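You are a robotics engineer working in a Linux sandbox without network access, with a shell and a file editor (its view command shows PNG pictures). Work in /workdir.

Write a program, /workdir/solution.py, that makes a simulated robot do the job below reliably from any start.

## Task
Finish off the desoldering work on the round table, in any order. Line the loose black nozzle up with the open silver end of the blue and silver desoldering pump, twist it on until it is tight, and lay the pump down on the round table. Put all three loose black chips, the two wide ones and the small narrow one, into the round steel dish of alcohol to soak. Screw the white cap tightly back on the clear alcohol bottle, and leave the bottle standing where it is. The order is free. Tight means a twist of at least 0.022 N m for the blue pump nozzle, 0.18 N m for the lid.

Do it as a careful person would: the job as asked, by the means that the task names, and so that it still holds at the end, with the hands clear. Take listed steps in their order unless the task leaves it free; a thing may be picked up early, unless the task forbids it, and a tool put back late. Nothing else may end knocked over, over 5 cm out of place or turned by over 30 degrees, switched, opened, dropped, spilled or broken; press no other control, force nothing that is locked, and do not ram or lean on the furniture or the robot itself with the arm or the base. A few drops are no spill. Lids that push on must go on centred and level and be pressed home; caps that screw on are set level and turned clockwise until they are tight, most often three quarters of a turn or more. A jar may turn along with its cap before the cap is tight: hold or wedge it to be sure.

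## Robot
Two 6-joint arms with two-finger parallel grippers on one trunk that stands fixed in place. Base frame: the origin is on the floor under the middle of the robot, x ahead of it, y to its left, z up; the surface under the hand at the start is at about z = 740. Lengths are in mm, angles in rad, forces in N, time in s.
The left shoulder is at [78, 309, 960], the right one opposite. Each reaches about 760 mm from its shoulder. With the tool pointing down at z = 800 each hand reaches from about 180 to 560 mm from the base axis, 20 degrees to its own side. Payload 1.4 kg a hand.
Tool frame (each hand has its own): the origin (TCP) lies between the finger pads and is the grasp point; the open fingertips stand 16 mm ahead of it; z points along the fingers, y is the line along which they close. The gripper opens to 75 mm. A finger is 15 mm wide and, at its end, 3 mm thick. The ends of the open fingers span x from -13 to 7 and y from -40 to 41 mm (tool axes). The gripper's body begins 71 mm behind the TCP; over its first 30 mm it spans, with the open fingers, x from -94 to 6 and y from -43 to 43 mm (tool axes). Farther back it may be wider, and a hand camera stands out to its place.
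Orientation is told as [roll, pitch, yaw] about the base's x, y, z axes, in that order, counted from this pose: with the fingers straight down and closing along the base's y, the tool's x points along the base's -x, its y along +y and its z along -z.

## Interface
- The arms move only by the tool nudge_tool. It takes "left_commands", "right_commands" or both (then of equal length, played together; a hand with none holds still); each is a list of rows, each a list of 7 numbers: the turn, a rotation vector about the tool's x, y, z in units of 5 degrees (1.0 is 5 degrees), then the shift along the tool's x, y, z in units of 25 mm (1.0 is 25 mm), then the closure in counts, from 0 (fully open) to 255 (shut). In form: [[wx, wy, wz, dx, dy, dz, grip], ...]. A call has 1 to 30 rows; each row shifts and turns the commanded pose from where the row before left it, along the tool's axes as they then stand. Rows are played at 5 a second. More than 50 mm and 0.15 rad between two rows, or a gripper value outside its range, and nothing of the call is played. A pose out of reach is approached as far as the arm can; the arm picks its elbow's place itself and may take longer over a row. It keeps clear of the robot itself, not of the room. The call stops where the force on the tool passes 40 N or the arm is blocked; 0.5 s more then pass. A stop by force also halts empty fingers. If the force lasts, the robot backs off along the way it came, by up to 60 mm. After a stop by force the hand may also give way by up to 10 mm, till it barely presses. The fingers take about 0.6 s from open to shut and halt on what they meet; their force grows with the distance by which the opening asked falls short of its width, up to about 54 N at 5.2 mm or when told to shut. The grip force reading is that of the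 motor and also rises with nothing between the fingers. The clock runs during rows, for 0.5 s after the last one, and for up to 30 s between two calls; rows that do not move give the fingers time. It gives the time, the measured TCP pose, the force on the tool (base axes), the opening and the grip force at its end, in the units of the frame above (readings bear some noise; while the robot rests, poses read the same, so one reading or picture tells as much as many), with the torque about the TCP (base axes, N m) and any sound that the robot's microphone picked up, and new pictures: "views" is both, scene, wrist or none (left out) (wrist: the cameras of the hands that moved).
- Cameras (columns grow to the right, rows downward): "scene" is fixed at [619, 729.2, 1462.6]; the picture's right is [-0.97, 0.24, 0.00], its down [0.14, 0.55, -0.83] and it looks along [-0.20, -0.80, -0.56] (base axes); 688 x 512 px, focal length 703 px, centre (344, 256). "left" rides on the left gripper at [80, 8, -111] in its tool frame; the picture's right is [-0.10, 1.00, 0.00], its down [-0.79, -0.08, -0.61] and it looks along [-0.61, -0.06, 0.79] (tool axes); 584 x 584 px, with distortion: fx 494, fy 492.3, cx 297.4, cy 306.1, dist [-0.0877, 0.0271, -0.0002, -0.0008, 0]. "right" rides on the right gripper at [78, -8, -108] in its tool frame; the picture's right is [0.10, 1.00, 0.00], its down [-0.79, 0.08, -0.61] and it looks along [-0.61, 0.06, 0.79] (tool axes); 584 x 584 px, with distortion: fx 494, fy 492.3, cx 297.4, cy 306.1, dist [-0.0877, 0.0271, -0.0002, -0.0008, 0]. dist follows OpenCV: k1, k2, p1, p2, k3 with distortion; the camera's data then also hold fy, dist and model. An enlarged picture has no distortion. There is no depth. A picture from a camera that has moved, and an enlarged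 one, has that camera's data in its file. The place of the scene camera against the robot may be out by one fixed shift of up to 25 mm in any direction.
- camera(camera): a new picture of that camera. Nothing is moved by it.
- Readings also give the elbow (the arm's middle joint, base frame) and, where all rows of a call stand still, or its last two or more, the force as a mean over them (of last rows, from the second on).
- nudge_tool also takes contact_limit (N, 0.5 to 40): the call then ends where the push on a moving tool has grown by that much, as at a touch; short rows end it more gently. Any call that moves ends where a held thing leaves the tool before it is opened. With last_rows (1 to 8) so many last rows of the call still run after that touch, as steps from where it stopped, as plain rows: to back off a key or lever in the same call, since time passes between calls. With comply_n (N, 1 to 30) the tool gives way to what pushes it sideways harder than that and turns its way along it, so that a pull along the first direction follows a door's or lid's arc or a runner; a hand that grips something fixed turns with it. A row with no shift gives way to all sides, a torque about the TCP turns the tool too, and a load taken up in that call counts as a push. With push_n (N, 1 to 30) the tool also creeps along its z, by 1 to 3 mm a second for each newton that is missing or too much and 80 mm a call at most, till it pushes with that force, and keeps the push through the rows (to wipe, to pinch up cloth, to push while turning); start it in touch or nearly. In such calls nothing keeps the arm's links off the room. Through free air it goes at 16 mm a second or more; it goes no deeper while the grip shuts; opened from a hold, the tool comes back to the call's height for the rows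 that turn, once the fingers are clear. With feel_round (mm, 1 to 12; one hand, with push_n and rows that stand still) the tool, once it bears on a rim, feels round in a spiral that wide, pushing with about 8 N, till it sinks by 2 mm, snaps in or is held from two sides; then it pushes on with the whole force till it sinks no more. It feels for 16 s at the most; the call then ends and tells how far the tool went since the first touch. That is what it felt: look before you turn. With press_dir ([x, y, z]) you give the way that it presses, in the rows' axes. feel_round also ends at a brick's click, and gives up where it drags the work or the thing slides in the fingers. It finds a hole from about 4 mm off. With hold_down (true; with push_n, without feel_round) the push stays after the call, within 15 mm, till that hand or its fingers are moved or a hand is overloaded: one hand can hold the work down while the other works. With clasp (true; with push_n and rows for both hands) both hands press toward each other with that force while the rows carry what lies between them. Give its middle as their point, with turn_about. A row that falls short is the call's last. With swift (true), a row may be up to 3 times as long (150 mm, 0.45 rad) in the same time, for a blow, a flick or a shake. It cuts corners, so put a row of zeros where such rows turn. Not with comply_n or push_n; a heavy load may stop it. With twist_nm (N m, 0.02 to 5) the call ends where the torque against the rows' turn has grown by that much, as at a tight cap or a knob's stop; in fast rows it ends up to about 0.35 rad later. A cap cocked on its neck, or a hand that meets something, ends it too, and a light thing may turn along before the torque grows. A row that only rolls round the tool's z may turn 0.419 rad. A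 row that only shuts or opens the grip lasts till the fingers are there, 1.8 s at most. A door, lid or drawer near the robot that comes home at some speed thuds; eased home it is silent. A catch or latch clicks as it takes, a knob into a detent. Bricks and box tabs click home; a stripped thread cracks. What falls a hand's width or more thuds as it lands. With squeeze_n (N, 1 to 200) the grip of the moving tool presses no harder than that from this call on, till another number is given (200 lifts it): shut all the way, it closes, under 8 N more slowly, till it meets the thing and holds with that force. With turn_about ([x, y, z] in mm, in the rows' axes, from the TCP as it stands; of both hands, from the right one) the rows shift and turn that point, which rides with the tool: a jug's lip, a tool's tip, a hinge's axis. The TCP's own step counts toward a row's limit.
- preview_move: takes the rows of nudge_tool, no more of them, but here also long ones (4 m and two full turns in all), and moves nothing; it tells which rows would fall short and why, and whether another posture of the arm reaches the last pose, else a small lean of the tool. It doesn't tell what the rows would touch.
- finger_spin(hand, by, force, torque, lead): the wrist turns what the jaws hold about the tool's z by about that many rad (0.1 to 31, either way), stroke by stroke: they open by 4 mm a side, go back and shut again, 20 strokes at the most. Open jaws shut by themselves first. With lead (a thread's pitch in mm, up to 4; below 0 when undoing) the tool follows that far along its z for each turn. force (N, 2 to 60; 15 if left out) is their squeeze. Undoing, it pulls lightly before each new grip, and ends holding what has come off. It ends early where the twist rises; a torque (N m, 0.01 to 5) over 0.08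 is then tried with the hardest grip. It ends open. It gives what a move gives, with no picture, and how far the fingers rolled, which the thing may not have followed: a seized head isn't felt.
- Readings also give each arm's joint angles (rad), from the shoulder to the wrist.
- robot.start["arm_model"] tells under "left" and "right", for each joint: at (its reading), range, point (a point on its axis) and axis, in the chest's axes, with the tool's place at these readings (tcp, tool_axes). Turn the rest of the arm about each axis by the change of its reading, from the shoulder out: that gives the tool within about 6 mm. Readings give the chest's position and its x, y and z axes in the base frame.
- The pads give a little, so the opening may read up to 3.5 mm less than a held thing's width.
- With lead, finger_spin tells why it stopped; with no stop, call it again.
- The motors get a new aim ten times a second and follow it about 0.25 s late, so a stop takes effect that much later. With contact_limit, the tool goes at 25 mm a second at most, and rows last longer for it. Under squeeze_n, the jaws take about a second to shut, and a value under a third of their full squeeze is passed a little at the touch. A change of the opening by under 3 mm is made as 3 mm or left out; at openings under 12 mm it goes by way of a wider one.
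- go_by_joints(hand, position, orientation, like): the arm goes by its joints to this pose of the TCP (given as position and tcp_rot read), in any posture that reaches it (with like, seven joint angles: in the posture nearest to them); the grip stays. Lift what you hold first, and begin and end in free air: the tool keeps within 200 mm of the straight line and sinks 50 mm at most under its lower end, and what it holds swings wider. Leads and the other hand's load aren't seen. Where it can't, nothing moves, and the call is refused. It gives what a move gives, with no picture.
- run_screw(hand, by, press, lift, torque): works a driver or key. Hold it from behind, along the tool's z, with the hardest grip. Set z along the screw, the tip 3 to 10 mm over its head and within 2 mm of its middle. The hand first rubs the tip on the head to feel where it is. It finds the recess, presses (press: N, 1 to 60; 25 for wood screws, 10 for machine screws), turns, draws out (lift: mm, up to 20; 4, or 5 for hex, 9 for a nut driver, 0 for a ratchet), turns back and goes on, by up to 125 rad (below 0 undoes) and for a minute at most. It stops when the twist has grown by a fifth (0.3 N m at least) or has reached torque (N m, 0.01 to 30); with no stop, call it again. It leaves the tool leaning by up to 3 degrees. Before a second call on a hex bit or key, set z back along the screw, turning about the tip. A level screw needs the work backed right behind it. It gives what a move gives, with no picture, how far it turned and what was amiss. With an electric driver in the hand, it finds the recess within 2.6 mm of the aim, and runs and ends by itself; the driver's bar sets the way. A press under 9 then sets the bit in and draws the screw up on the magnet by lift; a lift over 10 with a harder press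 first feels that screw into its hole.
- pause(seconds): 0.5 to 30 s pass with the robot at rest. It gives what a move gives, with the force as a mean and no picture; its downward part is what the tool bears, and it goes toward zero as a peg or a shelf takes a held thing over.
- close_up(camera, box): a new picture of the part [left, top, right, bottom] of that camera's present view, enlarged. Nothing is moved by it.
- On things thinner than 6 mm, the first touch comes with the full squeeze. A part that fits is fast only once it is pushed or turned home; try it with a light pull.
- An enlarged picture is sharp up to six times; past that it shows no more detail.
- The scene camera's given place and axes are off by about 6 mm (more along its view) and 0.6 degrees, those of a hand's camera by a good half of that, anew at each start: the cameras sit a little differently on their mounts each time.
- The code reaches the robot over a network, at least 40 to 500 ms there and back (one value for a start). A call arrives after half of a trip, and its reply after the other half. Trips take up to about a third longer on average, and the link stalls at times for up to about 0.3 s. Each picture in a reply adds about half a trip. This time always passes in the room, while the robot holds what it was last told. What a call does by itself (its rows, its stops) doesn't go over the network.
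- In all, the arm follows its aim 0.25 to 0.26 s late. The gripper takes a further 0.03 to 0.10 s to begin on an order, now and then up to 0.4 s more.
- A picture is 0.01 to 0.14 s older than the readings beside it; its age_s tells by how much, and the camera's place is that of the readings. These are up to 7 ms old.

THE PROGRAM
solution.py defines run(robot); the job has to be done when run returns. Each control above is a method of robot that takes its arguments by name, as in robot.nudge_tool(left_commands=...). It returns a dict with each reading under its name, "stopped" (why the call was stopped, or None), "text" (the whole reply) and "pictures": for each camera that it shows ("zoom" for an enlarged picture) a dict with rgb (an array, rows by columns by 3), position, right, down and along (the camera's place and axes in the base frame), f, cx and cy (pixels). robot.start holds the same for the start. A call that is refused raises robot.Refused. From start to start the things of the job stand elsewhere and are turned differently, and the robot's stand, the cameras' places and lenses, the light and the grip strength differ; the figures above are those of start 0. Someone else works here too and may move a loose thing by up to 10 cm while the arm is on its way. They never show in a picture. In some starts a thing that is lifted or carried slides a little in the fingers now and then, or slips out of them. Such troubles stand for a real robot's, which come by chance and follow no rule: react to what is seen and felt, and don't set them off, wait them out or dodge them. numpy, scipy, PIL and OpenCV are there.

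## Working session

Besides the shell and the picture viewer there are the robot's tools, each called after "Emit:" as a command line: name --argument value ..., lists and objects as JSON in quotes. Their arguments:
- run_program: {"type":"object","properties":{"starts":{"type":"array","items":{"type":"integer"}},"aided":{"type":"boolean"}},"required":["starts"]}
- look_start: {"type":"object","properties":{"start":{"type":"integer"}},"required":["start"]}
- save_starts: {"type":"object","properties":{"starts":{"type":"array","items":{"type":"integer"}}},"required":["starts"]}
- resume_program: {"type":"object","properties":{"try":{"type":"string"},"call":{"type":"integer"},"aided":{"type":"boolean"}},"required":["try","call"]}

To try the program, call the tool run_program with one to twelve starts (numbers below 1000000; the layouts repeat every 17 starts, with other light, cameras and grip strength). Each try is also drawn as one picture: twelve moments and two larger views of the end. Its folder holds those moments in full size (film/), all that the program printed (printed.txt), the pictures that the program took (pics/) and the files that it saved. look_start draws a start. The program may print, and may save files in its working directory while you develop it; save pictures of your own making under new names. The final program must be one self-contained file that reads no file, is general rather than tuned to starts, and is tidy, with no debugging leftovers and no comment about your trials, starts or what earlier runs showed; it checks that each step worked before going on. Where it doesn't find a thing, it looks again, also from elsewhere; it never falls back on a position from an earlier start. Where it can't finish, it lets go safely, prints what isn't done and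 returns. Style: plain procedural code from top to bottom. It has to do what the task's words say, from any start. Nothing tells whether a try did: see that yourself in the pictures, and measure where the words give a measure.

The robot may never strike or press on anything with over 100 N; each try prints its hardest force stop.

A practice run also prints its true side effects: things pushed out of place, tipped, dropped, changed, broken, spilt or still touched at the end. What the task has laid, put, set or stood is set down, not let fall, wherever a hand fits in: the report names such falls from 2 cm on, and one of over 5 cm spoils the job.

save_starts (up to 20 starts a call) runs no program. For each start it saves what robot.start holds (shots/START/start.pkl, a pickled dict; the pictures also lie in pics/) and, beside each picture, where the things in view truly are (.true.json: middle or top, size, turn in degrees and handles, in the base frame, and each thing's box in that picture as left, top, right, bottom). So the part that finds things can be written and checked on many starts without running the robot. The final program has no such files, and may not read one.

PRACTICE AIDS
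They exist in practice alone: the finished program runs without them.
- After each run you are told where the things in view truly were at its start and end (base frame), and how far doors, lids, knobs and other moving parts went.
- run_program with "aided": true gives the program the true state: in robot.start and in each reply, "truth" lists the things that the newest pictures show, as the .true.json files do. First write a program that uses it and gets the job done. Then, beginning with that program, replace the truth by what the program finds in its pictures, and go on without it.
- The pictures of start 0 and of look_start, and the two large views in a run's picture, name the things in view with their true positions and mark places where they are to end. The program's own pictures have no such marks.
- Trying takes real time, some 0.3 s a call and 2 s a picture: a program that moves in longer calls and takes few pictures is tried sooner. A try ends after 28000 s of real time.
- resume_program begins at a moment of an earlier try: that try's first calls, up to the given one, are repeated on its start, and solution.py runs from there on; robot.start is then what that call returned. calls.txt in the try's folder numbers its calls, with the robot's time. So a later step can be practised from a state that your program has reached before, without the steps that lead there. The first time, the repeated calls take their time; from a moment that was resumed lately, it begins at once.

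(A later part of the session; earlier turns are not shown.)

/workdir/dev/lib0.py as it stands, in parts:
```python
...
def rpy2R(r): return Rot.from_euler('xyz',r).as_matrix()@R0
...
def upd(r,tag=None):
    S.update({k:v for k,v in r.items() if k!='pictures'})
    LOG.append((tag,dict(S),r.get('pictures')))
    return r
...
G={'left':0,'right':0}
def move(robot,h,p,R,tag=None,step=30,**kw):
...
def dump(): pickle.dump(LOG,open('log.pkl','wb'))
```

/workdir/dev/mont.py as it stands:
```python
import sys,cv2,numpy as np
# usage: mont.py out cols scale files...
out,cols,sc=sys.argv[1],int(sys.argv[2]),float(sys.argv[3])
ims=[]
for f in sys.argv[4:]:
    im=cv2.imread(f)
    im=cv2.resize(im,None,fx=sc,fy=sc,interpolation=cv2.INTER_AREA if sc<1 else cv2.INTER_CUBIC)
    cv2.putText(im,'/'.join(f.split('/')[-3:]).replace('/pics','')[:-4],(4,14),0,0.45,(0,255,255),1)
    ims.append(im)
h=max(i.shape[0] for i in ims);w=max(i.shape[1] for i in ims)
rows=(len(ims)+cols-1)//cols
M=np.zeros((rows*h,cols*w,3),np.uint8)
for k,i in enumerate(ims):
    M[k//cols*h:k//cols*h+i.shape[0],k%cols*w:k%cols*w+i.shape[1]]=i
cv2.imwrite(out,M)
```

```bash
cd /workdir; ls runs; cat runs/003*/printed.txt | cut -c1-260
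```

```text
002_start2
003_start2
[ 302.4 -137.8  984.4] [0.009, 0.003, 0.003] [0.4, 0.6, -0.1]
[ 302.4 -137.8  984.4] [0.009, 0.003, 0.003] [0.1, 0.1, -0.1]
time_s: 2.3
left_position: [261.3, 460.8, 1010.6]
left_tcp_rot: [0.011, 0.0, 0.002]
left_force: [-0.4, -0.2, 0.1]
left_mean force: [-0.08, 0.0, 0.35]
left_moment: [0.01, 0.05, -0.03]
left_grip_width: 75.0
left_grip_force: 0.0
left_joint angles: [-0.574, 0.082, 0.0, 1.618, 1.436, 1.58, -0.574]
left_elbow: [95.1, 322.9, 1222.8]
right_position: [302.4, -137.8, 984.4]
right_tcp_rot: [0.009, 0.003, 0.003]
right_force: [0.1, 0.1, -0.1]
right_mean force: [-0.1, -0.14, 0.07]
right_moment: [0.0, 0.03, 0.02]
right_grip_width: 75.0
right_grip_force: 0.2
right_joint angles: [0.511, 0.216, 0.0, 1.567, 1.356, 1.562, 0.508]
right_elbow: [126.9, -262.0, 1217.8]
right joints allow a turn about the tool's z of: [1.571, -2.618]
chest position: [-0.0, -0.2, 960.1]
chest axes: [[1.0, 0.0, 0.0], [0.0, 1.0, 0.0], [0.0, 0.0, 1.0]]
1 [-0.1  0.1  0. ] [0.009, 0.003, 0.003] [2.2, 1.5, 1.1]
1 [-0.6  1.  -0.2] [0.009, 0.002, 0.005] [2.3, 1.9, 1.1]
1 [-2.   0.  -1.5] [0.005, 0.008, 0.005] [2.8, 1.0, 1.6]
1 [-2.5 -0.1 -1.8] [0.005, 0.008, 0.005] [4.1, 0.8, 0.9]
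1 [-3.6 -0.1 -2. ] [0.005, 0.008, 0.005] [4.5, 0.9, 1.1]
1 [-4.4 -0.3 -2.2] [0.005, 0.008, 0.005] [5.3, 3.1, 1.5]
-1 [-4.5 -0.4 -2.2] [0.005, 0.01, 0.005] [3.5, -0.3, 0.4]
-1 [-4.5 -0.3 -2.2] [0.005, 0.01, 0.005] [1.9, 0.4, -0.6]
-1 [-4.3 -0.7 -2.2] [0.003, 0.01, 0.003] [0.1, -1.2, -2.0]
-1 [-4.2 -0.7 -2.2] [0.005, 0.01, 0.003] [-0.1, -0.5, -1.1]
-1 [-3.8 -1.1 -1.9] [0.005, 0.01, 0.003] [-2.3, -1.9, -1.6]
-1 [-2.1 -0.6 -0.6] [0.007, 0.005, 0.002] [-5.7, -2.6, -2.8]
-1 [-0.4 -0.3  0.8] [0.008, 0.0, 0.002] [0.9, 0.7, -0.2]
-1 [-0.3 -0.1  0.7] [0.01, 0.0, 0.002] [-1.3, -0.3, -1.3]
1 [-0.3  0.1 -0.2] [0.009, 0.004, 0.002] [-2.9, -2.0, -1.7]
1 [-0.5  1.2  0.1] [0.009, 0.002, 0.003] [-3.2, -1.6, -1.9]
1 [0.2 2.1 0.4] [0.01, 0.002, 0.005] [-3.6, -1.9, -1.9]
1 [0.2 2.1 0.4] [0.01, 0.0, 0.005] [-3.1, -1.5, -2.1]
1 [1.2 3.6 0.8] [0.01, 0.0, 0.005] [0.4, -0.6, 0.2]
1 [0.3 4.9 0.6] [0.009, 0.002, 0.005] [-2.1, -2.0, -0.9]
-1 [0.4 4.8 0.6] [0.01, 0.0, 0.005] [1.6, 0.0, 0.9]
-1 [0.4 4.  0.7] [0.009, 0.002, 0.003] [-0.8, -0.3, 0.0]
-1 [0.6 3.6 0.7] [0.009, 0.002, 0.003] [-1.6, -0.5, -0.7]
-1 [1.  3.2 0.5] [0.009, 0.002, 0.003] [-0.4, -0.1, 0.1]
-1 [1.5 2.6 0.5] [0.009, 0.002, 0.003] [2.2, 1.7, 0.5]
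-1 [1.8 1.2 0. ] [0.009, 0.002, 0.002] [2.1, 2.6, 0.7]
-1 [1.8 0.5 0.3] [0.007, 0.004, 0.002] [0.6, 1.7, -0.5]
-1 [ 2.7 -0.8  0.2] [0.007, 0.004, 0.002] [0.4, 1.3, 1.1]
1 [ 3.  -1.2  0. ] [0.009, 0.004, 0.002] [1.9, 1.7, 0.8]
1 [ 2.  -1.7 -1.7] [0.005, 0.007, 0.002] [2.7, 2.8, 1.3]
1 [ 1.6 -1.4 -2.4] [0.005, 0.009, 0.003] [2.3, 2.2, 1.3]
1 [ 2.1 -1.  -3. ] [0.008, 0.006, 0.003] [2.3, 1.7, 2.1]
1 [ 1.6 -1.4 -4.5] [0.006, 0.007, 0.003] [2.2, 1.6, 1.1]
1 [ 1.6 -1.4 -4.5] [0.006, 0.009, 0.003] [2.0, 1.1, 1.4]
-1 [ 1.6 -1.4 -4.5] [0.006, 0.009, 0.003] [2.2, 0.8, 1.3]
-1 [ 1.8 -1.9 -4.5] [0.006, 0.009, 0.003] [1.8, 1.6, 0.4]
-1 [ 1.5 -1.8 -4.5] [0.006, 0.009, 0.003] [0.6, 0.0, 0.4]
-1 [ 0.9 -1.7 -4.1] [0.004, 0.011, 0.003] [-0.1, -0.7, 0.0]
-1 [ 0.4 -2.2 -4.1] [0.002, 0.014, 0.004] [-0.4, 0.6, -2.5]
-1 [ 0.4 -2.3 -4. ] [0.002, 0.014, 0.004] [-0.4, -0.3, -2.1]
-1 [ 0.9 -2.1 -2. ] [0.003, 0.011, 0.003] [-1.3, -0.3, -1.8]
-1 [ 0.3 -2.  -1.6] [0.003, 0.012, 0.003] [-1.6, -1.9, -2.6]
a right t 44.9 err [-1.   1.2  8.1] [ 0.516 -0.229  0.058] F [-8.5, -3.1, -2.4] [0.0, 0.04, -0.02] q [0.393, 0.487, 0.0, 1.503, 1.145, 1.564, 0.389]
b right t 45.9 err [3.7 2.2 1.4] [ 0.287 -0.687  0.116] F [-5.7, -2.2, -0.3] [0.13, 0.0, 0.02] q [0.393, 0.504, 0.0, 1.503, 1.122, 1.571, 0.391]
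a right t 47.4 err [-2.5 -0.4 -4. ] [-0.115  0.     0.   ] F [-10.9, -2.4, -1.3] [0.06, -0.02, -0.03] q [0.335, 0.777, 0.0, 1.084, 1.283, 1.573, 0.333]
b right t 48.3 err [ 0.9  0.8 -0.8] [-0.115  0.     0.   ] F [-9.7, -3.3, -2.5] [0.08, -0.02, -0.04] q [0.333, 0.792, 0.0, 1.042, 1.307, 1.573, 0.333]
a right t 50.7 err [-0.1 -4.4  1.2] [-0.126  0.444 -0.516] F [-10.5, -5.6, -3.0] [0.01, -0.07, -0.07] q [0.494, 0.909, 0.0, 0.827, 1.414, 1.569, -0.297]
b right t 51.7 err [ 0.2 -1.7  1.4] [0.    0.    0.057] F [2.6, 1.0, 0.2] [-0.03, 0.03, -0.04] q [0.499, 0.908, 0.0, 0.827, 1.407, 1.571, -0.3]
a right t 53.4 err [ 0.5  1.2 -7.4] [-0.459  0.68   0.572] F [5.3, 4.3, 0.1] [0.01, 0.04, 0.06] q [0.723, 0.658, 0.0, 1.299, 1.199, 1.569, -0.087]
b right t 54.4 err [-0.3  1.9  0.3] [ 0.126 -0.282 -0.058] F [-0.5, 0.4, -0.6] [0.06, 0.03, 0.08] q [0.724, 0.635, 0.0, 1.302, 1.199, 1.573, -0.075]
a right t 55.9 err [1.7 2.6 8.5] [ 0.699 -0.842 -0.23 ] F [0.5, 0.5, 1.7] [-0.03, 0.01, 0.0] q [0.723, 0.702, 0.0, 1.484, 0.937, 1.571, -0.073]
b right t 56.9 err [-0.3  0.2  0. ] [ 0.     0.    -0.229] F [-0.4, 1.0, 1.6] [-0.01, 0.05, -0.05] q [0.721, 0.721, 0.0, 1.489, 0.932, 1.571, -0.075]
a right t 60.0 err [-0.4 -4.4 -8.7] [-0.974  0.751 -0.005] F [4.3, 4.1, -1.2] [0.04, -0.01, -0.06] q [0.812, 0.641, 0.0, 1.67, 0.853, 1.574, -1.189]
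b right t 61.0 err [-0.1 -0.3 -0.6] [-0.104 -0.048  0.286] F [1.4, 0.7, -1.3] [-0.01, -0.02, 0.06] q [0.819, 0.616, 0.0, 1.67, 0.853, 1.573, -1.187]
a right t 66.8 err [-0.9  1.4  2.3] [0.325 0.077 0.343] F [0.2, 1.2, -0.7] [-0.01, 0.0, 0.05] q [0.485, 0.442, 0.0, 1.803, 0.894, 1.564, 1.279]
b right t 67.8 err [-0.6  0.8  1.7] [0.203 0.038 0.229] F [-2.7, -2.0, -0.9] [0.14, -0.06, 0.04] q [0.485, 0.443, 0.0, 1.805, 0.894, 1.567, 1.281]
a right t 70.9 err [-0.3 -3.4  6.7] [-0.186 -0.512 -0.788] F [1.8, 1.7, 0.4] [-0.07, 0.03, -0.06] q [0.408, 0.726, 0.0, 1.215, 0.794, 1.585, 0.016]
b right t 71.8 err [-0.5 -0.5 -0.6] [-0.239  0.024 -0.204] F [-5.2, -1.3, 0.8] [-0.07, 0.02, -0.03] q [0.41, 0.744, 0.0, 1.213, 0.787, 1.58, 0.012]
a right t 73.7 err [  2.   -1.1 -11.5] [-0.293  0.911  0.312] F [-1.4, -1.5, -2.1] [0.02, -0.06, -0.02] q [0.6, 0.567, 0.0, 1.248, 1.042, 1.566, -0.003]
b right t 74.7 err [ 0.8 -0.4  0.6] [0.226 0.155 0.314] F [0.1, 0.2, -1.5] [0.03, -0.04, -0.01] q [0.604, 0.55, 0.0, 1.229, 1.063, 1.566, 0.0]
away right t 77.6 err [0.2 2.4 1.3] [ 0.57  -1.205 -0.28 ] F [5.6, 0.1, 1.9] [0.03, -0.04, -0.05] q [0.002, 0.026, 0.0, 1.791, 1.304, 1.56, 0.007]
a left t 80.3 err [-2.2  2.   2.7] [-0.274  0.085 -0.   ] F [-4.9, 2.2, -1.8] [-0.01, 0.02, -0.06] q [0.323, 0.291, 0.0, 1.559, 1.292, 1.566, 0.023]
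b left t 81.3 err [-0.3  0.2 -0.2] [ 0.219 -0.068 -0.229] F [-4.6, 3.3, -0.6] [-0.01, 0.04, 0.02] q [0.33, 0.302, 0.0, 1.555, 1.285, 1.574, 0.026]
a left t 83.2 err [ 2.7  0.9 -1.2] [0.032 0.047 0.745] F [-7.1, 5.0, -2.2] [0.01, -0.01, 0.06] q [0.553, 0.4, 0.0, 1.412, 1.131, 1.564, -0.031]
b left t 84.2 err [ 3.2 -2.2  0.1] [-0.036 -0.253  0.195] F [3.6, -0.7, 1.8] [-0.02, 0.01, 0.06] q [0.56, 0.4, 0.0, 1.407, 1.131, 1.564, -0.037]
a left t 86.0 err [-0.9 -1.2  2.7] [-0.825 -0.682 -1.034] F [2.0, -1.6, 1.6] [0.02, 0.05, -0.06] q [0.752, 0.524, 0.0, 1.468, 1.133, 1.567, 0.134]
b left t 87.0 err [-3.9  1.  -3.8] [ 0.71   0.833 -0.116] F [1.9, 0.6, -0.6] [0.0, 0.07, -0.08] q [0.752, 0.548, 0.0, 1.461, 1.152, 1.569, 0.148]
a left t 90.4 err [1.8 0.9 2.5] [-0.216 -0.343  0.974] F [3.3, -2.3, 0.1] [0.04, 0.08, 0.1] q [0.909, 0.71, 0.0, 1.456, 0.97, 1.573, -1.072]
b left t 91.4 err [0.4 0.1 0.2] [0. 0. 0.] F [-1.1, 1.1, 0.7] [0.0, 0.06, 0.04] q [0.915, 0.716, 0.0, 1.456, 0.97, 1.571, -1.086]
```

```bash
cd /workdir; ls runs/003_start2 runs/003_start2/pics | tr '\n' ' '; python3 dev/mont.py dev/v.png 3 1 $(ls runs/003_start2/pics/*right.png | sed -n '3p;4p;6p;7p;10p') $(ls runs/003_start2/pics/*left.png | sed -n '3p')
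```

```text
runs/003_start2: calls.txt film film.png log.pkl pics printed.txt solution.py  runs/003_start2/pics: 000_left.json 000_left.png 000_right.json 000_right.png 000_scene.json 000_scene.png 053_right.json 053_right.png 056_right.json 056_right.png 058_right.json 058_right.png 061_right.json 061_right.png 063_right.json 063_right.png 066_right.json 066_right.png 069_right.json 069_right.png 071_right.json 071_right.png 074_right.json 074_right.png 078_left.json 078_left.png 078_scene.json 078_scene.png 080_left.json 080_left.png 080_scene.json 080_scene.png 082_left.json 082_left.png 082_scene.json 082_scene.png 084_left.json 084_left.png 084_scene.json 084_scene.png 
```

View /workdir/dev/v.png

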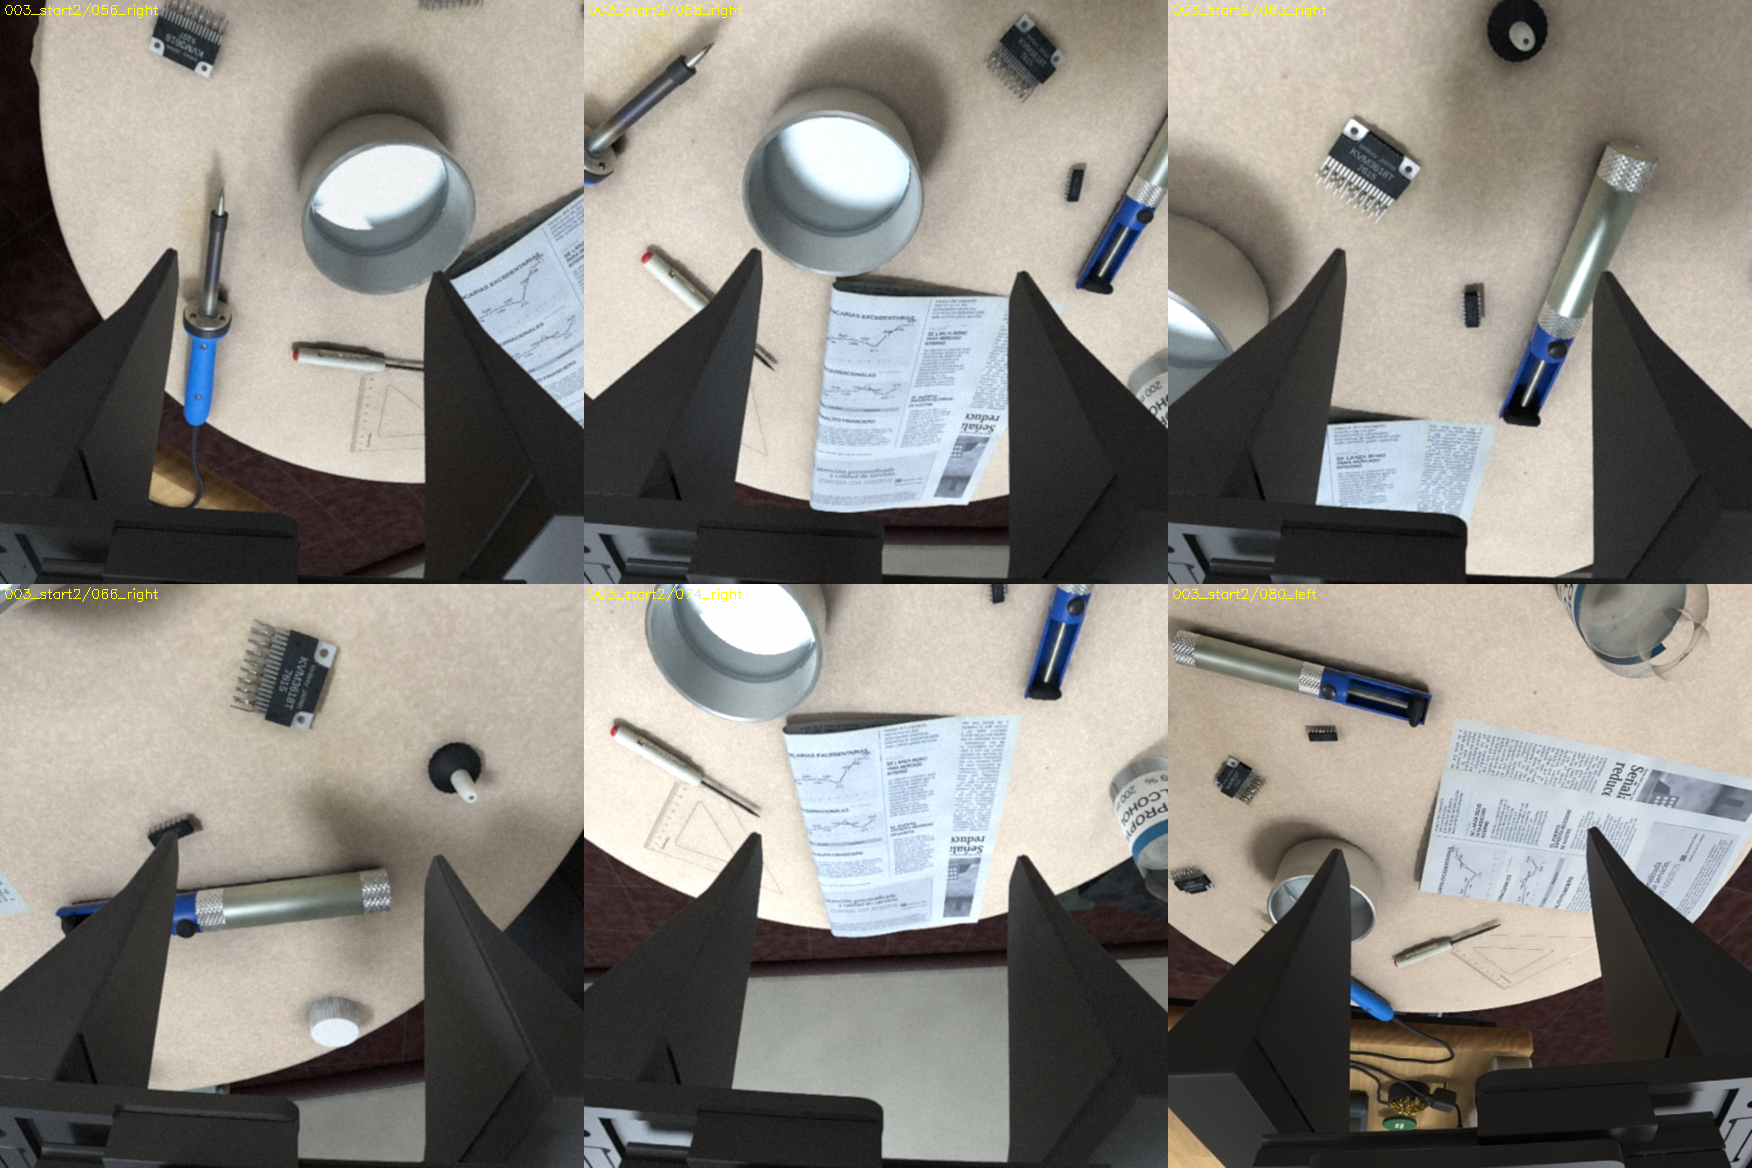

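```bash
cd /workdir; cat > dev/vis0.py <<'E'
import numpy as np, cv2, pickle
from scipy.spatial.transform import Rotation as Rot
np.set_printoptions(precision=2,suppress=True,linewidth=200)
def camR(p):
    U,_,V=np.linalg.svd(np.array([p['right'],p['down'],p['along']]).T); return U@V
def project(p,X,C=None,R=None):
    C=np.array(p['position']) if C is None else C; R=camR(p) if R is None else R
    c=(X-C)@R; z=np.maximum(c[...,2],1e-3); x=c[...,0]/z;y=c[...,1]/z
    if 'dist' in p:
        k1,k2,p1,p2,k3=p['dist']; r2=np.minimum(x*x+y*y,2.0); f=1+k1*r2+k2*r2*r2
        x,y=x*f+2*p1*x*y+p2*(r2+2*x*x),y*f+p1*(r2+2*y*y)+2*p2*x*y
    return np.stack([p['f']*x+p['cx'],p.get('fy',p['f'])*y+p['cy']],-1)
def ortho(p,x0,y0,n,res,z=740,C=None,R=None):
    g=np.arange(n)*res
    X=np.stack([*np.meshgrid(x0+g,y0+g,indexing='ij'),np.full((n,n),z)],-1)
    uv=project(p,X,C,R).astype(np.float32)
    return cv2.remap(p['rgb'],uv[...,0],uv[...,1],cv2.INTER_LINEAR)
E
cat > dev/t2.py <<'E'
from vis0 import *
L=pickle.load(open('../runs/003_start2/log.pkl','rb'))
P=[(h,pics[h],s) for tag,s,pics in L[1:] if pics for h in pics if h!='scene']
out=[]
for i in (0,1,3,4):
    h,p,s=P[i]
    o=ortho(p,280,-200,600,0.4)
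    g=np.log(o.astype(np.float32).mean(2)+5)
    hp=cv2.GaussianBlur(g,(0,0),1.5)-cv2.GaussianBlur(g,(0,0),8)
    out.append(np.clip(128+hp*3000,0,255).astype(np.uint8))
cv2.imwrite('v.png',np.vstack([np.hstack(out[:2]),np.hstack(out[2:])]))
E
cd dev; python3 t2.py
```

```text
(no output)
```

View /workdir/dev/v.png

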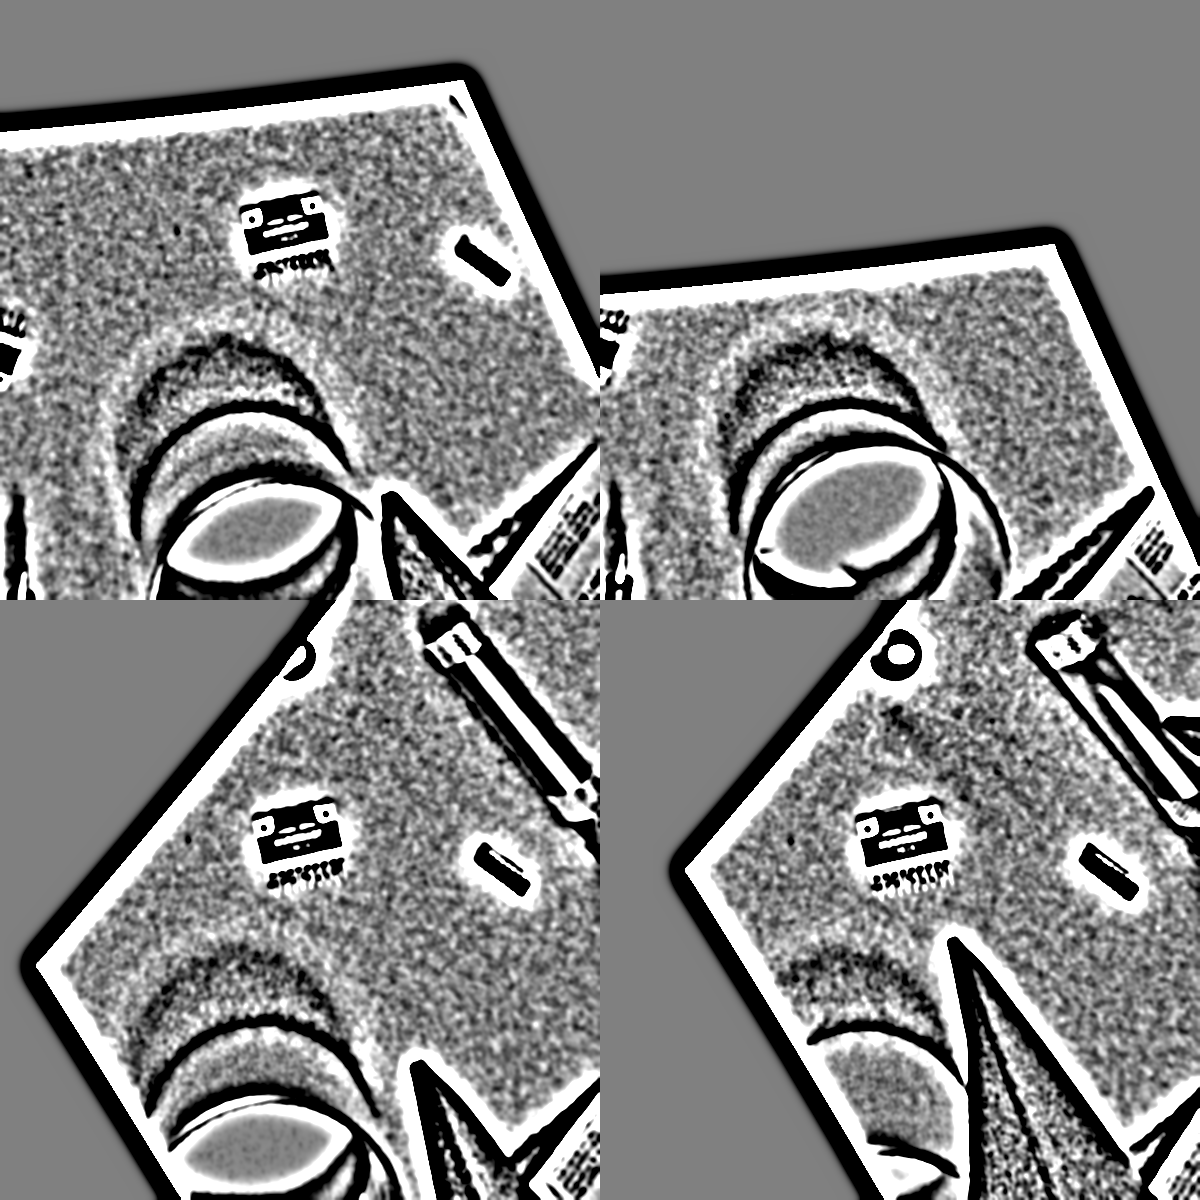

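```bash
cd /workdir; cat > dev/t3.py <<'E'
from vis0 import *
import time
L=pickle.load(open('../runs/003_start2/log.pkl','rb'))
P=[(h,pics[h],s) for tag,s,pics in L[1:] if pics for h in pics if h!='scene']
P.append(('zoom',None,None))
import json
def load(f):
    p=json.load(open(f+'.json')); p['rgb']=cv2.imread(f+'.png')[:,:,::-1].copy(); return p
P[-1]=('zoom',load('../runs/002_start2/pics/001_zoom'),None)
P.append(('scene',L[0][2]['scene'],None))
def tex(p,res=0.5):
    o=ortho(p,200,-280,int(500/res),res).astype(np.float32)
    b=cv2.GaussianBlur(o,(0,0),1.5)+1
    rb=np.log(b[...,0]/b[...,2]); v=b.mean(2)
    m=(rb>0.07)&(rb<0.4)&(v>70)&(v<250)
    m=cv2.erode(m.astype(np.uint8),np.ones((7,7))).astype(np.float32)
    g=np.log(o.mean(2)+5)
    def nb(s): return cv2.GaussianBlur(g*m,(0,0),s)/(cv2.GaussianBlur(m,(0,0),s)+1e-4)
    hp=(nb(0.5/res)-nb(2.5/res))*m
    sd=np.sqrt(cv2.GaussianBlur(hp*hp,(0,0),4/res)/(cv2.GaussianBlur(m,(0,0),4/res)+1e-4))+1e-4
    return hp/sd*m,m,np.median(sd[m>0])
T=[tex(p) for h,p,s in P]
print([round(float(t[2]),4) for t in T])
def match(a,b,h=24,sr=70):
    A,ma,_=T[a];B,mb,_=T[b];r=[]
    for i in range(100,900,40):
        for j in range(100,900,40):
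            if ma[i-h:i+h,j-h:j+h].mean()<0.9 or mb[i-h:i+h,j-h:j+h].mean()<0.7: continue
            c=cv2.matchTemplate(B[i-h-sr:i+h+sr,j-h-sr:j+h+sr],A[i-h:i+h,j-h:j+h],cv2.TM_CCORR)/(4*h*h)
            k=np.unravel_index(c.argmax(),c.shape); r.append((i,j,k[0]-sr,k[1]-sr,c.max(),c.max()/c.std()))
    return np.array(r)
for a,b in [(0,1),(0,3),(3,4),(3,10),(11,4),(13,3),(14,3)]:
    r=match(a,b)
    if len(r)==0: continue
    print(a,b,len(r),'ncc',np.percentile(r[:,4],[10,50,90]),'z',np.percentile(r[:,5],[10,50,90]), [tuple(int(v) for v in x[2:4]) for x in r[::max(1,len(r)//10)]])
E
cd dev; python3 t3.py
```

```text
[0.0123, 0.0121, 0.0125, 0.012, 0.0125, 0.0131, 0.0128, 0.0119, 0.0108, 0.0106, 0.0109, 0.0118, 0.0129, 0.0148, 0.0129]
0 1 54 ncc [0.48 0.64 0.75] z [ 5.48  8.3  11.12] [(0, -1), (-1, -1), (-2, -1), (0, 0), (-3, -1), (1, 0), (-2, -1), (-3, -1), (-3, -1), (-2, -1), (-2, -1)]
0 3 40 ncc [0.5  0.64 0.75] z [ 5.52  9.28 11.61] [(4, 13), (5, 14), (8, 9), (9, 8), (9, 13), (9, 19), (10, 10), (11, 17), (12, 16), (14, 18)]
3 4 70 ncc [0.54 0.68 0.77] z [ 8.03 10.31 11.94] [(0, 4), (0, 4), (0, 4), (0, 3), (1, 4), (1, 4), (1, 4), (2, 3), (2, 4), (2, 4)]
3 10 45 ncc [0.23 0.32 0.55] z [3.24 4.63 8.92] [(-14, -55), (-11, -58), (-4, -61), (18, -58), (13, -7), (-3, -70), (-53, -33), (10, -66), (3, -70), (-61, 18), (22, -70), (-47, 1)]
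11 4 46 ncc [0.2  0.26 0.6 ] z [3.81 4.38 9.51] [(11, 48), (5, 50), (-3, 52), (-3, 55), (14, 70), (-5, -6), (-7, -1), (-4, 70), (61, 54), (8, -26), (-53, -8), (-34, -21)]
13 3 31 ncc [0.54 0.66 0.76] z [ 9.14 10.84 12.62] [(-10, 23), (-9, 24), (-8, 24), (-5, 20), (-3, 19), (-6, 27), (-2, 19), (-1, 21), (1, 22), (3, 21), (1, 26)]
14 3 106 ncc [0.33 0.53 0.63] z [4.67 7.18 9.25] [(-7, 20), (-6, -28), (-8, 27), (-7, 27), (-6, 27), (4, 12), (-2, 29), (3, 24), (6, 23), (22, 1), (2, 34)]
```

```bash
cd /workdir; cat > dev/e2.py <<'E'
def run(robot):
    upd(robot.start,'start')
    move(robot,'left',[230,420,1030],rpy2R([0,0,0]),'away')
    move(robot,'right',[230,-380,1030],rpy2R([0,0,0]),'away')
    p=robot.start['pictures']['scene']
    def proj(X):
        d=np.array(X)-p['position']; z=d@p['along']
        return np.array([d@p['right']/z*p['f']+p['cx'],d@p['down']/z*p['f']+p['cy']])
    upd(robot.camera(camera='scene'),'scene')
    for c in ([400,-130,740],[400,130,740]):
        u=proj(c); upd(robot.close_up(camera='scene',box=[max(0,int(u[0]-130)),max(0,int(u[1]-97)),min(688,int(u[0]+130)),min(512,int(u[1]+97))]),'tile')
    h='right'
    for p_,rp in [([380,-200,900],[0,0,0]),([450,-180,880],[0,0.2,0]),([450,-100,900],[0,0,0.8]),([350,-50,900],[0,0,0.8]),([350,-80,820],[0,0,0.8]),([350,-80,820],[0,0,2.0]),([350,-130,850],[0,0,-0.8]),([560,-130,860],[0,-0.4,0.4]),([420,-50,950],[0,0.3,0.6]),([400,-150,900],[0.4,0.0,0.6]),([400,-150,900],[-0.4,0.0,0.6])]:
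        R=rpy2R(rp); move(robot,h,p_,R,'b',views='wrist')
    for g in (255,200,128,0):
        G[h]=g; upd(robot.nudge_tool(right_commands=[[0]*6+[g]],views='wrist'),'grip')
    move(robot,h,[300,-300,980],rpy2R([0,0,0]),'away')
    h='left'
    for p_,rp in [([350,200,980],[0,0,-0.3]),([380,100,960],[0,0,-0.6]),([320,50,930],[0,0.2,-0.6]),([340,0,930],[0,0,-2.0]),([340,0,830],[0,0,-2.0]),([340,0,930],[0,0,-2.0]),([400,50,930],[0,0,0.6]),([450,130,930],[0,0,0.6]),([450,130,930],[0,0,-1.6]),([400,0,930],[0,-0.6,-0.6]),([400,0,930],[0,-1.2,-0.6])]:
        R=rpy2R(rp); move(robot,h,p_,R,'b',views='wrist')
    dump()
E
sed -i "s/^    print(tag,h,'t'.*//" dev/lib0.py; cat dev/lib0.py dev/e2.py > solution.py
```

```text
(no output)
```

Emit:
run_program --starts '[2,4,10]'

```text
start 2: the program ran to its end; ended at 70 s after 32 calls; force stops 0; side effects: none; picture: runs/004_start2/film.png
truly, at the start (base frame, mm): alcohol bottle middle [402.0, 195.0, 806.0], turned 1.0 degrees; salvaged KVM3618T driver chip middle [372.0, -81.0, 742.0], turned 101.0 degrees; wash dish middle [481.0, -99.0, 763.0], turned -45.0 degrees; salvaged KVM3618 driver chip middle [408.0, -202.0, 742.0], turned -112.0 degrees; logic chip middle [383.0, -3.0, 743.0], turned -127.0 degrees; blue desoldering pump middle [348.0, 21.0, 750.0], turned -52.0 degrees; round table top [495.0, 0.0, 740.0], turned -45.0 degrees; blue pump nozzle middle [297.0, -85.0, 753.0], turned -45.0 degrees; blue pump release button middle [360.0, 30.0, 761.0], slid to -0.0 (shut 0.0, open 2.0); lid middle [255.0, 71.0, 748.0], turned -45.0 degrees; blue pump plunger middle [399.0, 60.0, 753.0], slid to -0.0 (shut 0.0, open 26.0); blue soldering iron middle [588.0, -197.0, 755.0], turned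 -97.0 degrees; white pocket screwdriver middle [615.0, -74.0, 746.0], turned 174.0 degrees; newspaper middle [586.0, 100.0, 744.0], its own corners [[427.0, 76.0, 740.0], [454.0, 46.0, 740.0], [652.0, 227.0, 740.0], [626.0, 256.0, 740.0]], 57% lying open
truly, at the end (base frame, mm): alcohol bottle middle [402.0, 195.0, 806.0], turned 1.0 degrees; salvaged KVM3618T driver chip middle [372.0, -81.0, 742.0], turned 101.0 degrees; wash dish middle [481.0, -99.0, 763.0], turned -45.0 degrees; salvaged KVM3618 driver chip middle [408.0, -202.0, 742.0], turned -112.0 degrees; logic chip middle [383.0, -3.0, 743.0], turned -127.0 degrees; blue desoldering pump middle [348.0, 21.0, 750.0], turned -52.0 degrees; round table top [495.0, 0.0, 740.0], turned -45.0 degrees; blue pump release button middle [360.0, 30.0, 761.0], slid to -0.0 (shut 0.0, open 2.0); blue pump plunger middle [399.0, 60.0, 753.0], slid to -0.0 (shut 0.0, open 26.0); blue pump nozzle middle [297.0, -85.0, 753.0], turned -45.0 degrees; lid middle [255.0, 71.0, 748.0], turned -45.0 degrees; newspaper middle [586.0, 100.0, 744.0], its own corners [[427.0, 76.0, 740.0], [454.0, 46.0, 740.0], [652.0, 227.0, 740.0], [626.0, 256.0, 740.0]], 57% lying open; white pocket screwdriver middle [615.0, -74.0, 746.0], turned 174.0 degrees; set square middle [695.0, -33.0, 741.0], turned -45.0 degrees; blue soldering iron middle [588.0, -197.0, 755.0], turned -97.0 degrees
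truly, parts that move: blue pump release button slides from 0 (shut) to 2 (open) mm: -0 at the start, -0 to -0 on the way, -0 at the end; blue pump plunger slides from 0 (shut) to 26 (open) mm: -0 at the start, -0 to -0 on the way, -0 at the end

start 4: the program ran to its end; ended at 66 s after 32 calls; force stops 0; side effects: none; picture: runs/004_start4/film.png
truly, at the start (base frame, mm): alcohol bottle middle [402.0, 99.0, 806.0], turned 107.0 degrees; salvaged KVM3618T driver chip middle [404.0, -201.0, 742.0], turned 105.0 degrees; wash dish middle [462.0, -148.0, 763.0], turned 52.0 degrees; salvaged KVM3618 driver chip middle [492.0, -262.0, 742.0], turned -46.0 degrees; logic chip middle [431.0, -86.0, 743.0], turned 40.0 degrees; blue desoldering pump middle [384.0, -14.0, 750.0], turned -52.0 degrees; round table top [530.0, -35.0, 740.0], turned -45.0 degrees; blue pump nozzle middle [332.0, -120.0, 753.0], turned -45.0 degrees; blue pump release button middle [395.0, -6.0, 761.0], slid to -0.0 (shut 0.0, open 2.0); lid middle [290.0, 35.0, 748.0], turned -45.0 degrees; blue pump plunger middle [434.0, 24.0, 753.0], slid to -0.0 (shut 0.0, open 26.0); blue soldering iron middle [624.0, -232.0, 755.0], turned -97.0 degrees; white pocket screwdriver middle [650.0, -110.0, 746.0], turned 174.0 degrees
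truly, at the end (base frame, mm): alcohol bottle middle [402.0, 99.0, 806.0], turned 107.0 degrees; salvaged KVM3618T driver chip middle [404.0, -201.0, 742.0], turned 105.0 degrees; wash dish middle [462.0, -148.0, 763.0], turned 52.0 degrees; salvaged KVM3618 driver chip middle [492.0, -262.0, 742.0], turned -46.0 degrees; logic chip middle [431.0, -86.0, 743.0], turned 40.0 degrees; blue desoldering pump middle [384.0, -14.0, 750.0], turned -52.0 degrees; round table top [530.0, -35.0, 740.0], turned -45.0 degrees; blue pump release button middle [395.0, -6.0, 761.0], slid to -0.0 (shut 0.0, open 2.0); blue pump plunger middle [434.0, 24.0, 753.0], slid to -0.0 (shut 0.0, open 26.0); lid middle [290.0, 35.0, 748.0], turned -45.0 degrees; blue pump nozzle middle [332.0, -120.0, 753.0], turned -45.0 degrees; newspaper middle [621.0, 65.0, 744.0], its own corners [[462.0, 41.0, 740.0], [489.0, 11.0, 740.0], [687.0, 191.0, 740.0], [661.0, 221.0, 740.0]], 57% lying open; white pocket screwdriver middle [650.0, -110.0, 746.0], turned 174.0 degrees; set square middle [731.0, -68.0, 741.0], turned -45.0 degrees; blue soldering iron middle [624.0, -232.0, 755.0], turned -97.0 degrees
truly, parts that move: blue pump release button slides from 0 (shut) to 2 (open) mm: -0 at the start, -0 to -0 on the way, -0 at the end; blue pump plunger slides from 0 (shut) to 26 (open) mm: -0 at the start, -0 to -0 on the way, -0 at the end

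start 10: the program ran to its end; ended at 70 s after 32 calls; force stops 0; side effects: none; picture: runs/004_start10/film.png
truly, at the start (base frame, mm): alcohol bottle middle [464.0, 187.0, 806.0], turned 113.0 degrees; salvaged KVM3618T driver chip middle [459.0, -117.0, 742.0], turned 94.0 degrees; wash dish middle [542.0, -50.0, 763.0], turned 130.0 degrees; salvaged KVM3618 driver chip middle [511.0, -172.0, 742.0], turned 9.0 degrees; logic chip middle [476.0, -22.0, 743.0], turned 21.0 degrees; blue desoldering pump middle [454.0, 56.0, 750.0], turned -52.0 degrees; round table top [601.0, 36.0, 740.0], turned -45.0 degrees; blue pump nozzle middle [403.0, -49.0, 753.0], turned -45.0 degrees; lid middle [361.0, 106.0, 748.0], turned -45.0 degrees; blue pump release button middle [466.0, 65.0, 761.0], slid to -0.0 (shut 0.0, open 2.0); blue pump plunger middle [505.0, 95.0, 753.0], slid to -0.0 (shut 0.0, open 26.0)
truly, at the end (base frame, mm): alcohol bottle middle [464.0, 187.0, 806.0], turned 113.0 degrees; salvaged KVM3618T driver chip middle [459.0, -117.0, 742.0], turned 94.0 degrees; wash dish middle [542.0, -50.0, 763.0], turned 130.0 degrees; salvaged KVM3618 driver chip middle [511.0, -172.0, 742.0], turned 9.0 degrees; logic chip middle [476.0, -22.0, 743.0], turned 21.0 degrees; blue desoldering pump middle [454.0, 56.0, 750.0], turned -52.0 degrees; round table top [601.0, 36.0, 740.0], turned -45.0 degrees; blue pump release button middle [466.0, 65.0, 761.0], slid to -0.0 (shut 0.0, open 2.0); blue pump nozzle middle [403.0, -49.0, 753.0], turned -45.0 degrees; lid middle [361.0, 106.0, 748.0], turned -45.0 degrees; blue pump plunger middle [505.0, 95.0, 753.0], slid to -0.0 (shut 0.0, open 26.0); newspaper middle [692.0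, 136.0, 744.0], its own corners [[533.0, 112.0, 740.0], [560.0, 82.0, 740.0], [758.0, 262.0, 740.0], [732.0, 292.0, 740.0]], 57% lying open; white pocket screwdriver middle [721.0, -39.0, 746.0], turned 174.0 degrees; blue soldering iron middle [694.0, -161.0, 755.0], turned -97.0 degrees; set square middle [801.0, 3.0, 741.0], turned -45.0 degrees
truly, parts that move: blue pump release button slides from 0 (shut) to 2 (open) mm: -0 at the start, -0 to -0 on the way, -0 at the end; blue pump plunger slides from 0 (shut) to 26 (open) mm: -0 at the start, -0 to -0 on the way, -0 at the end
```

```bash
cd /workdir; ls runs
```

```text
002_start2
003_start2
004_start10
004_start2
004_start4
```

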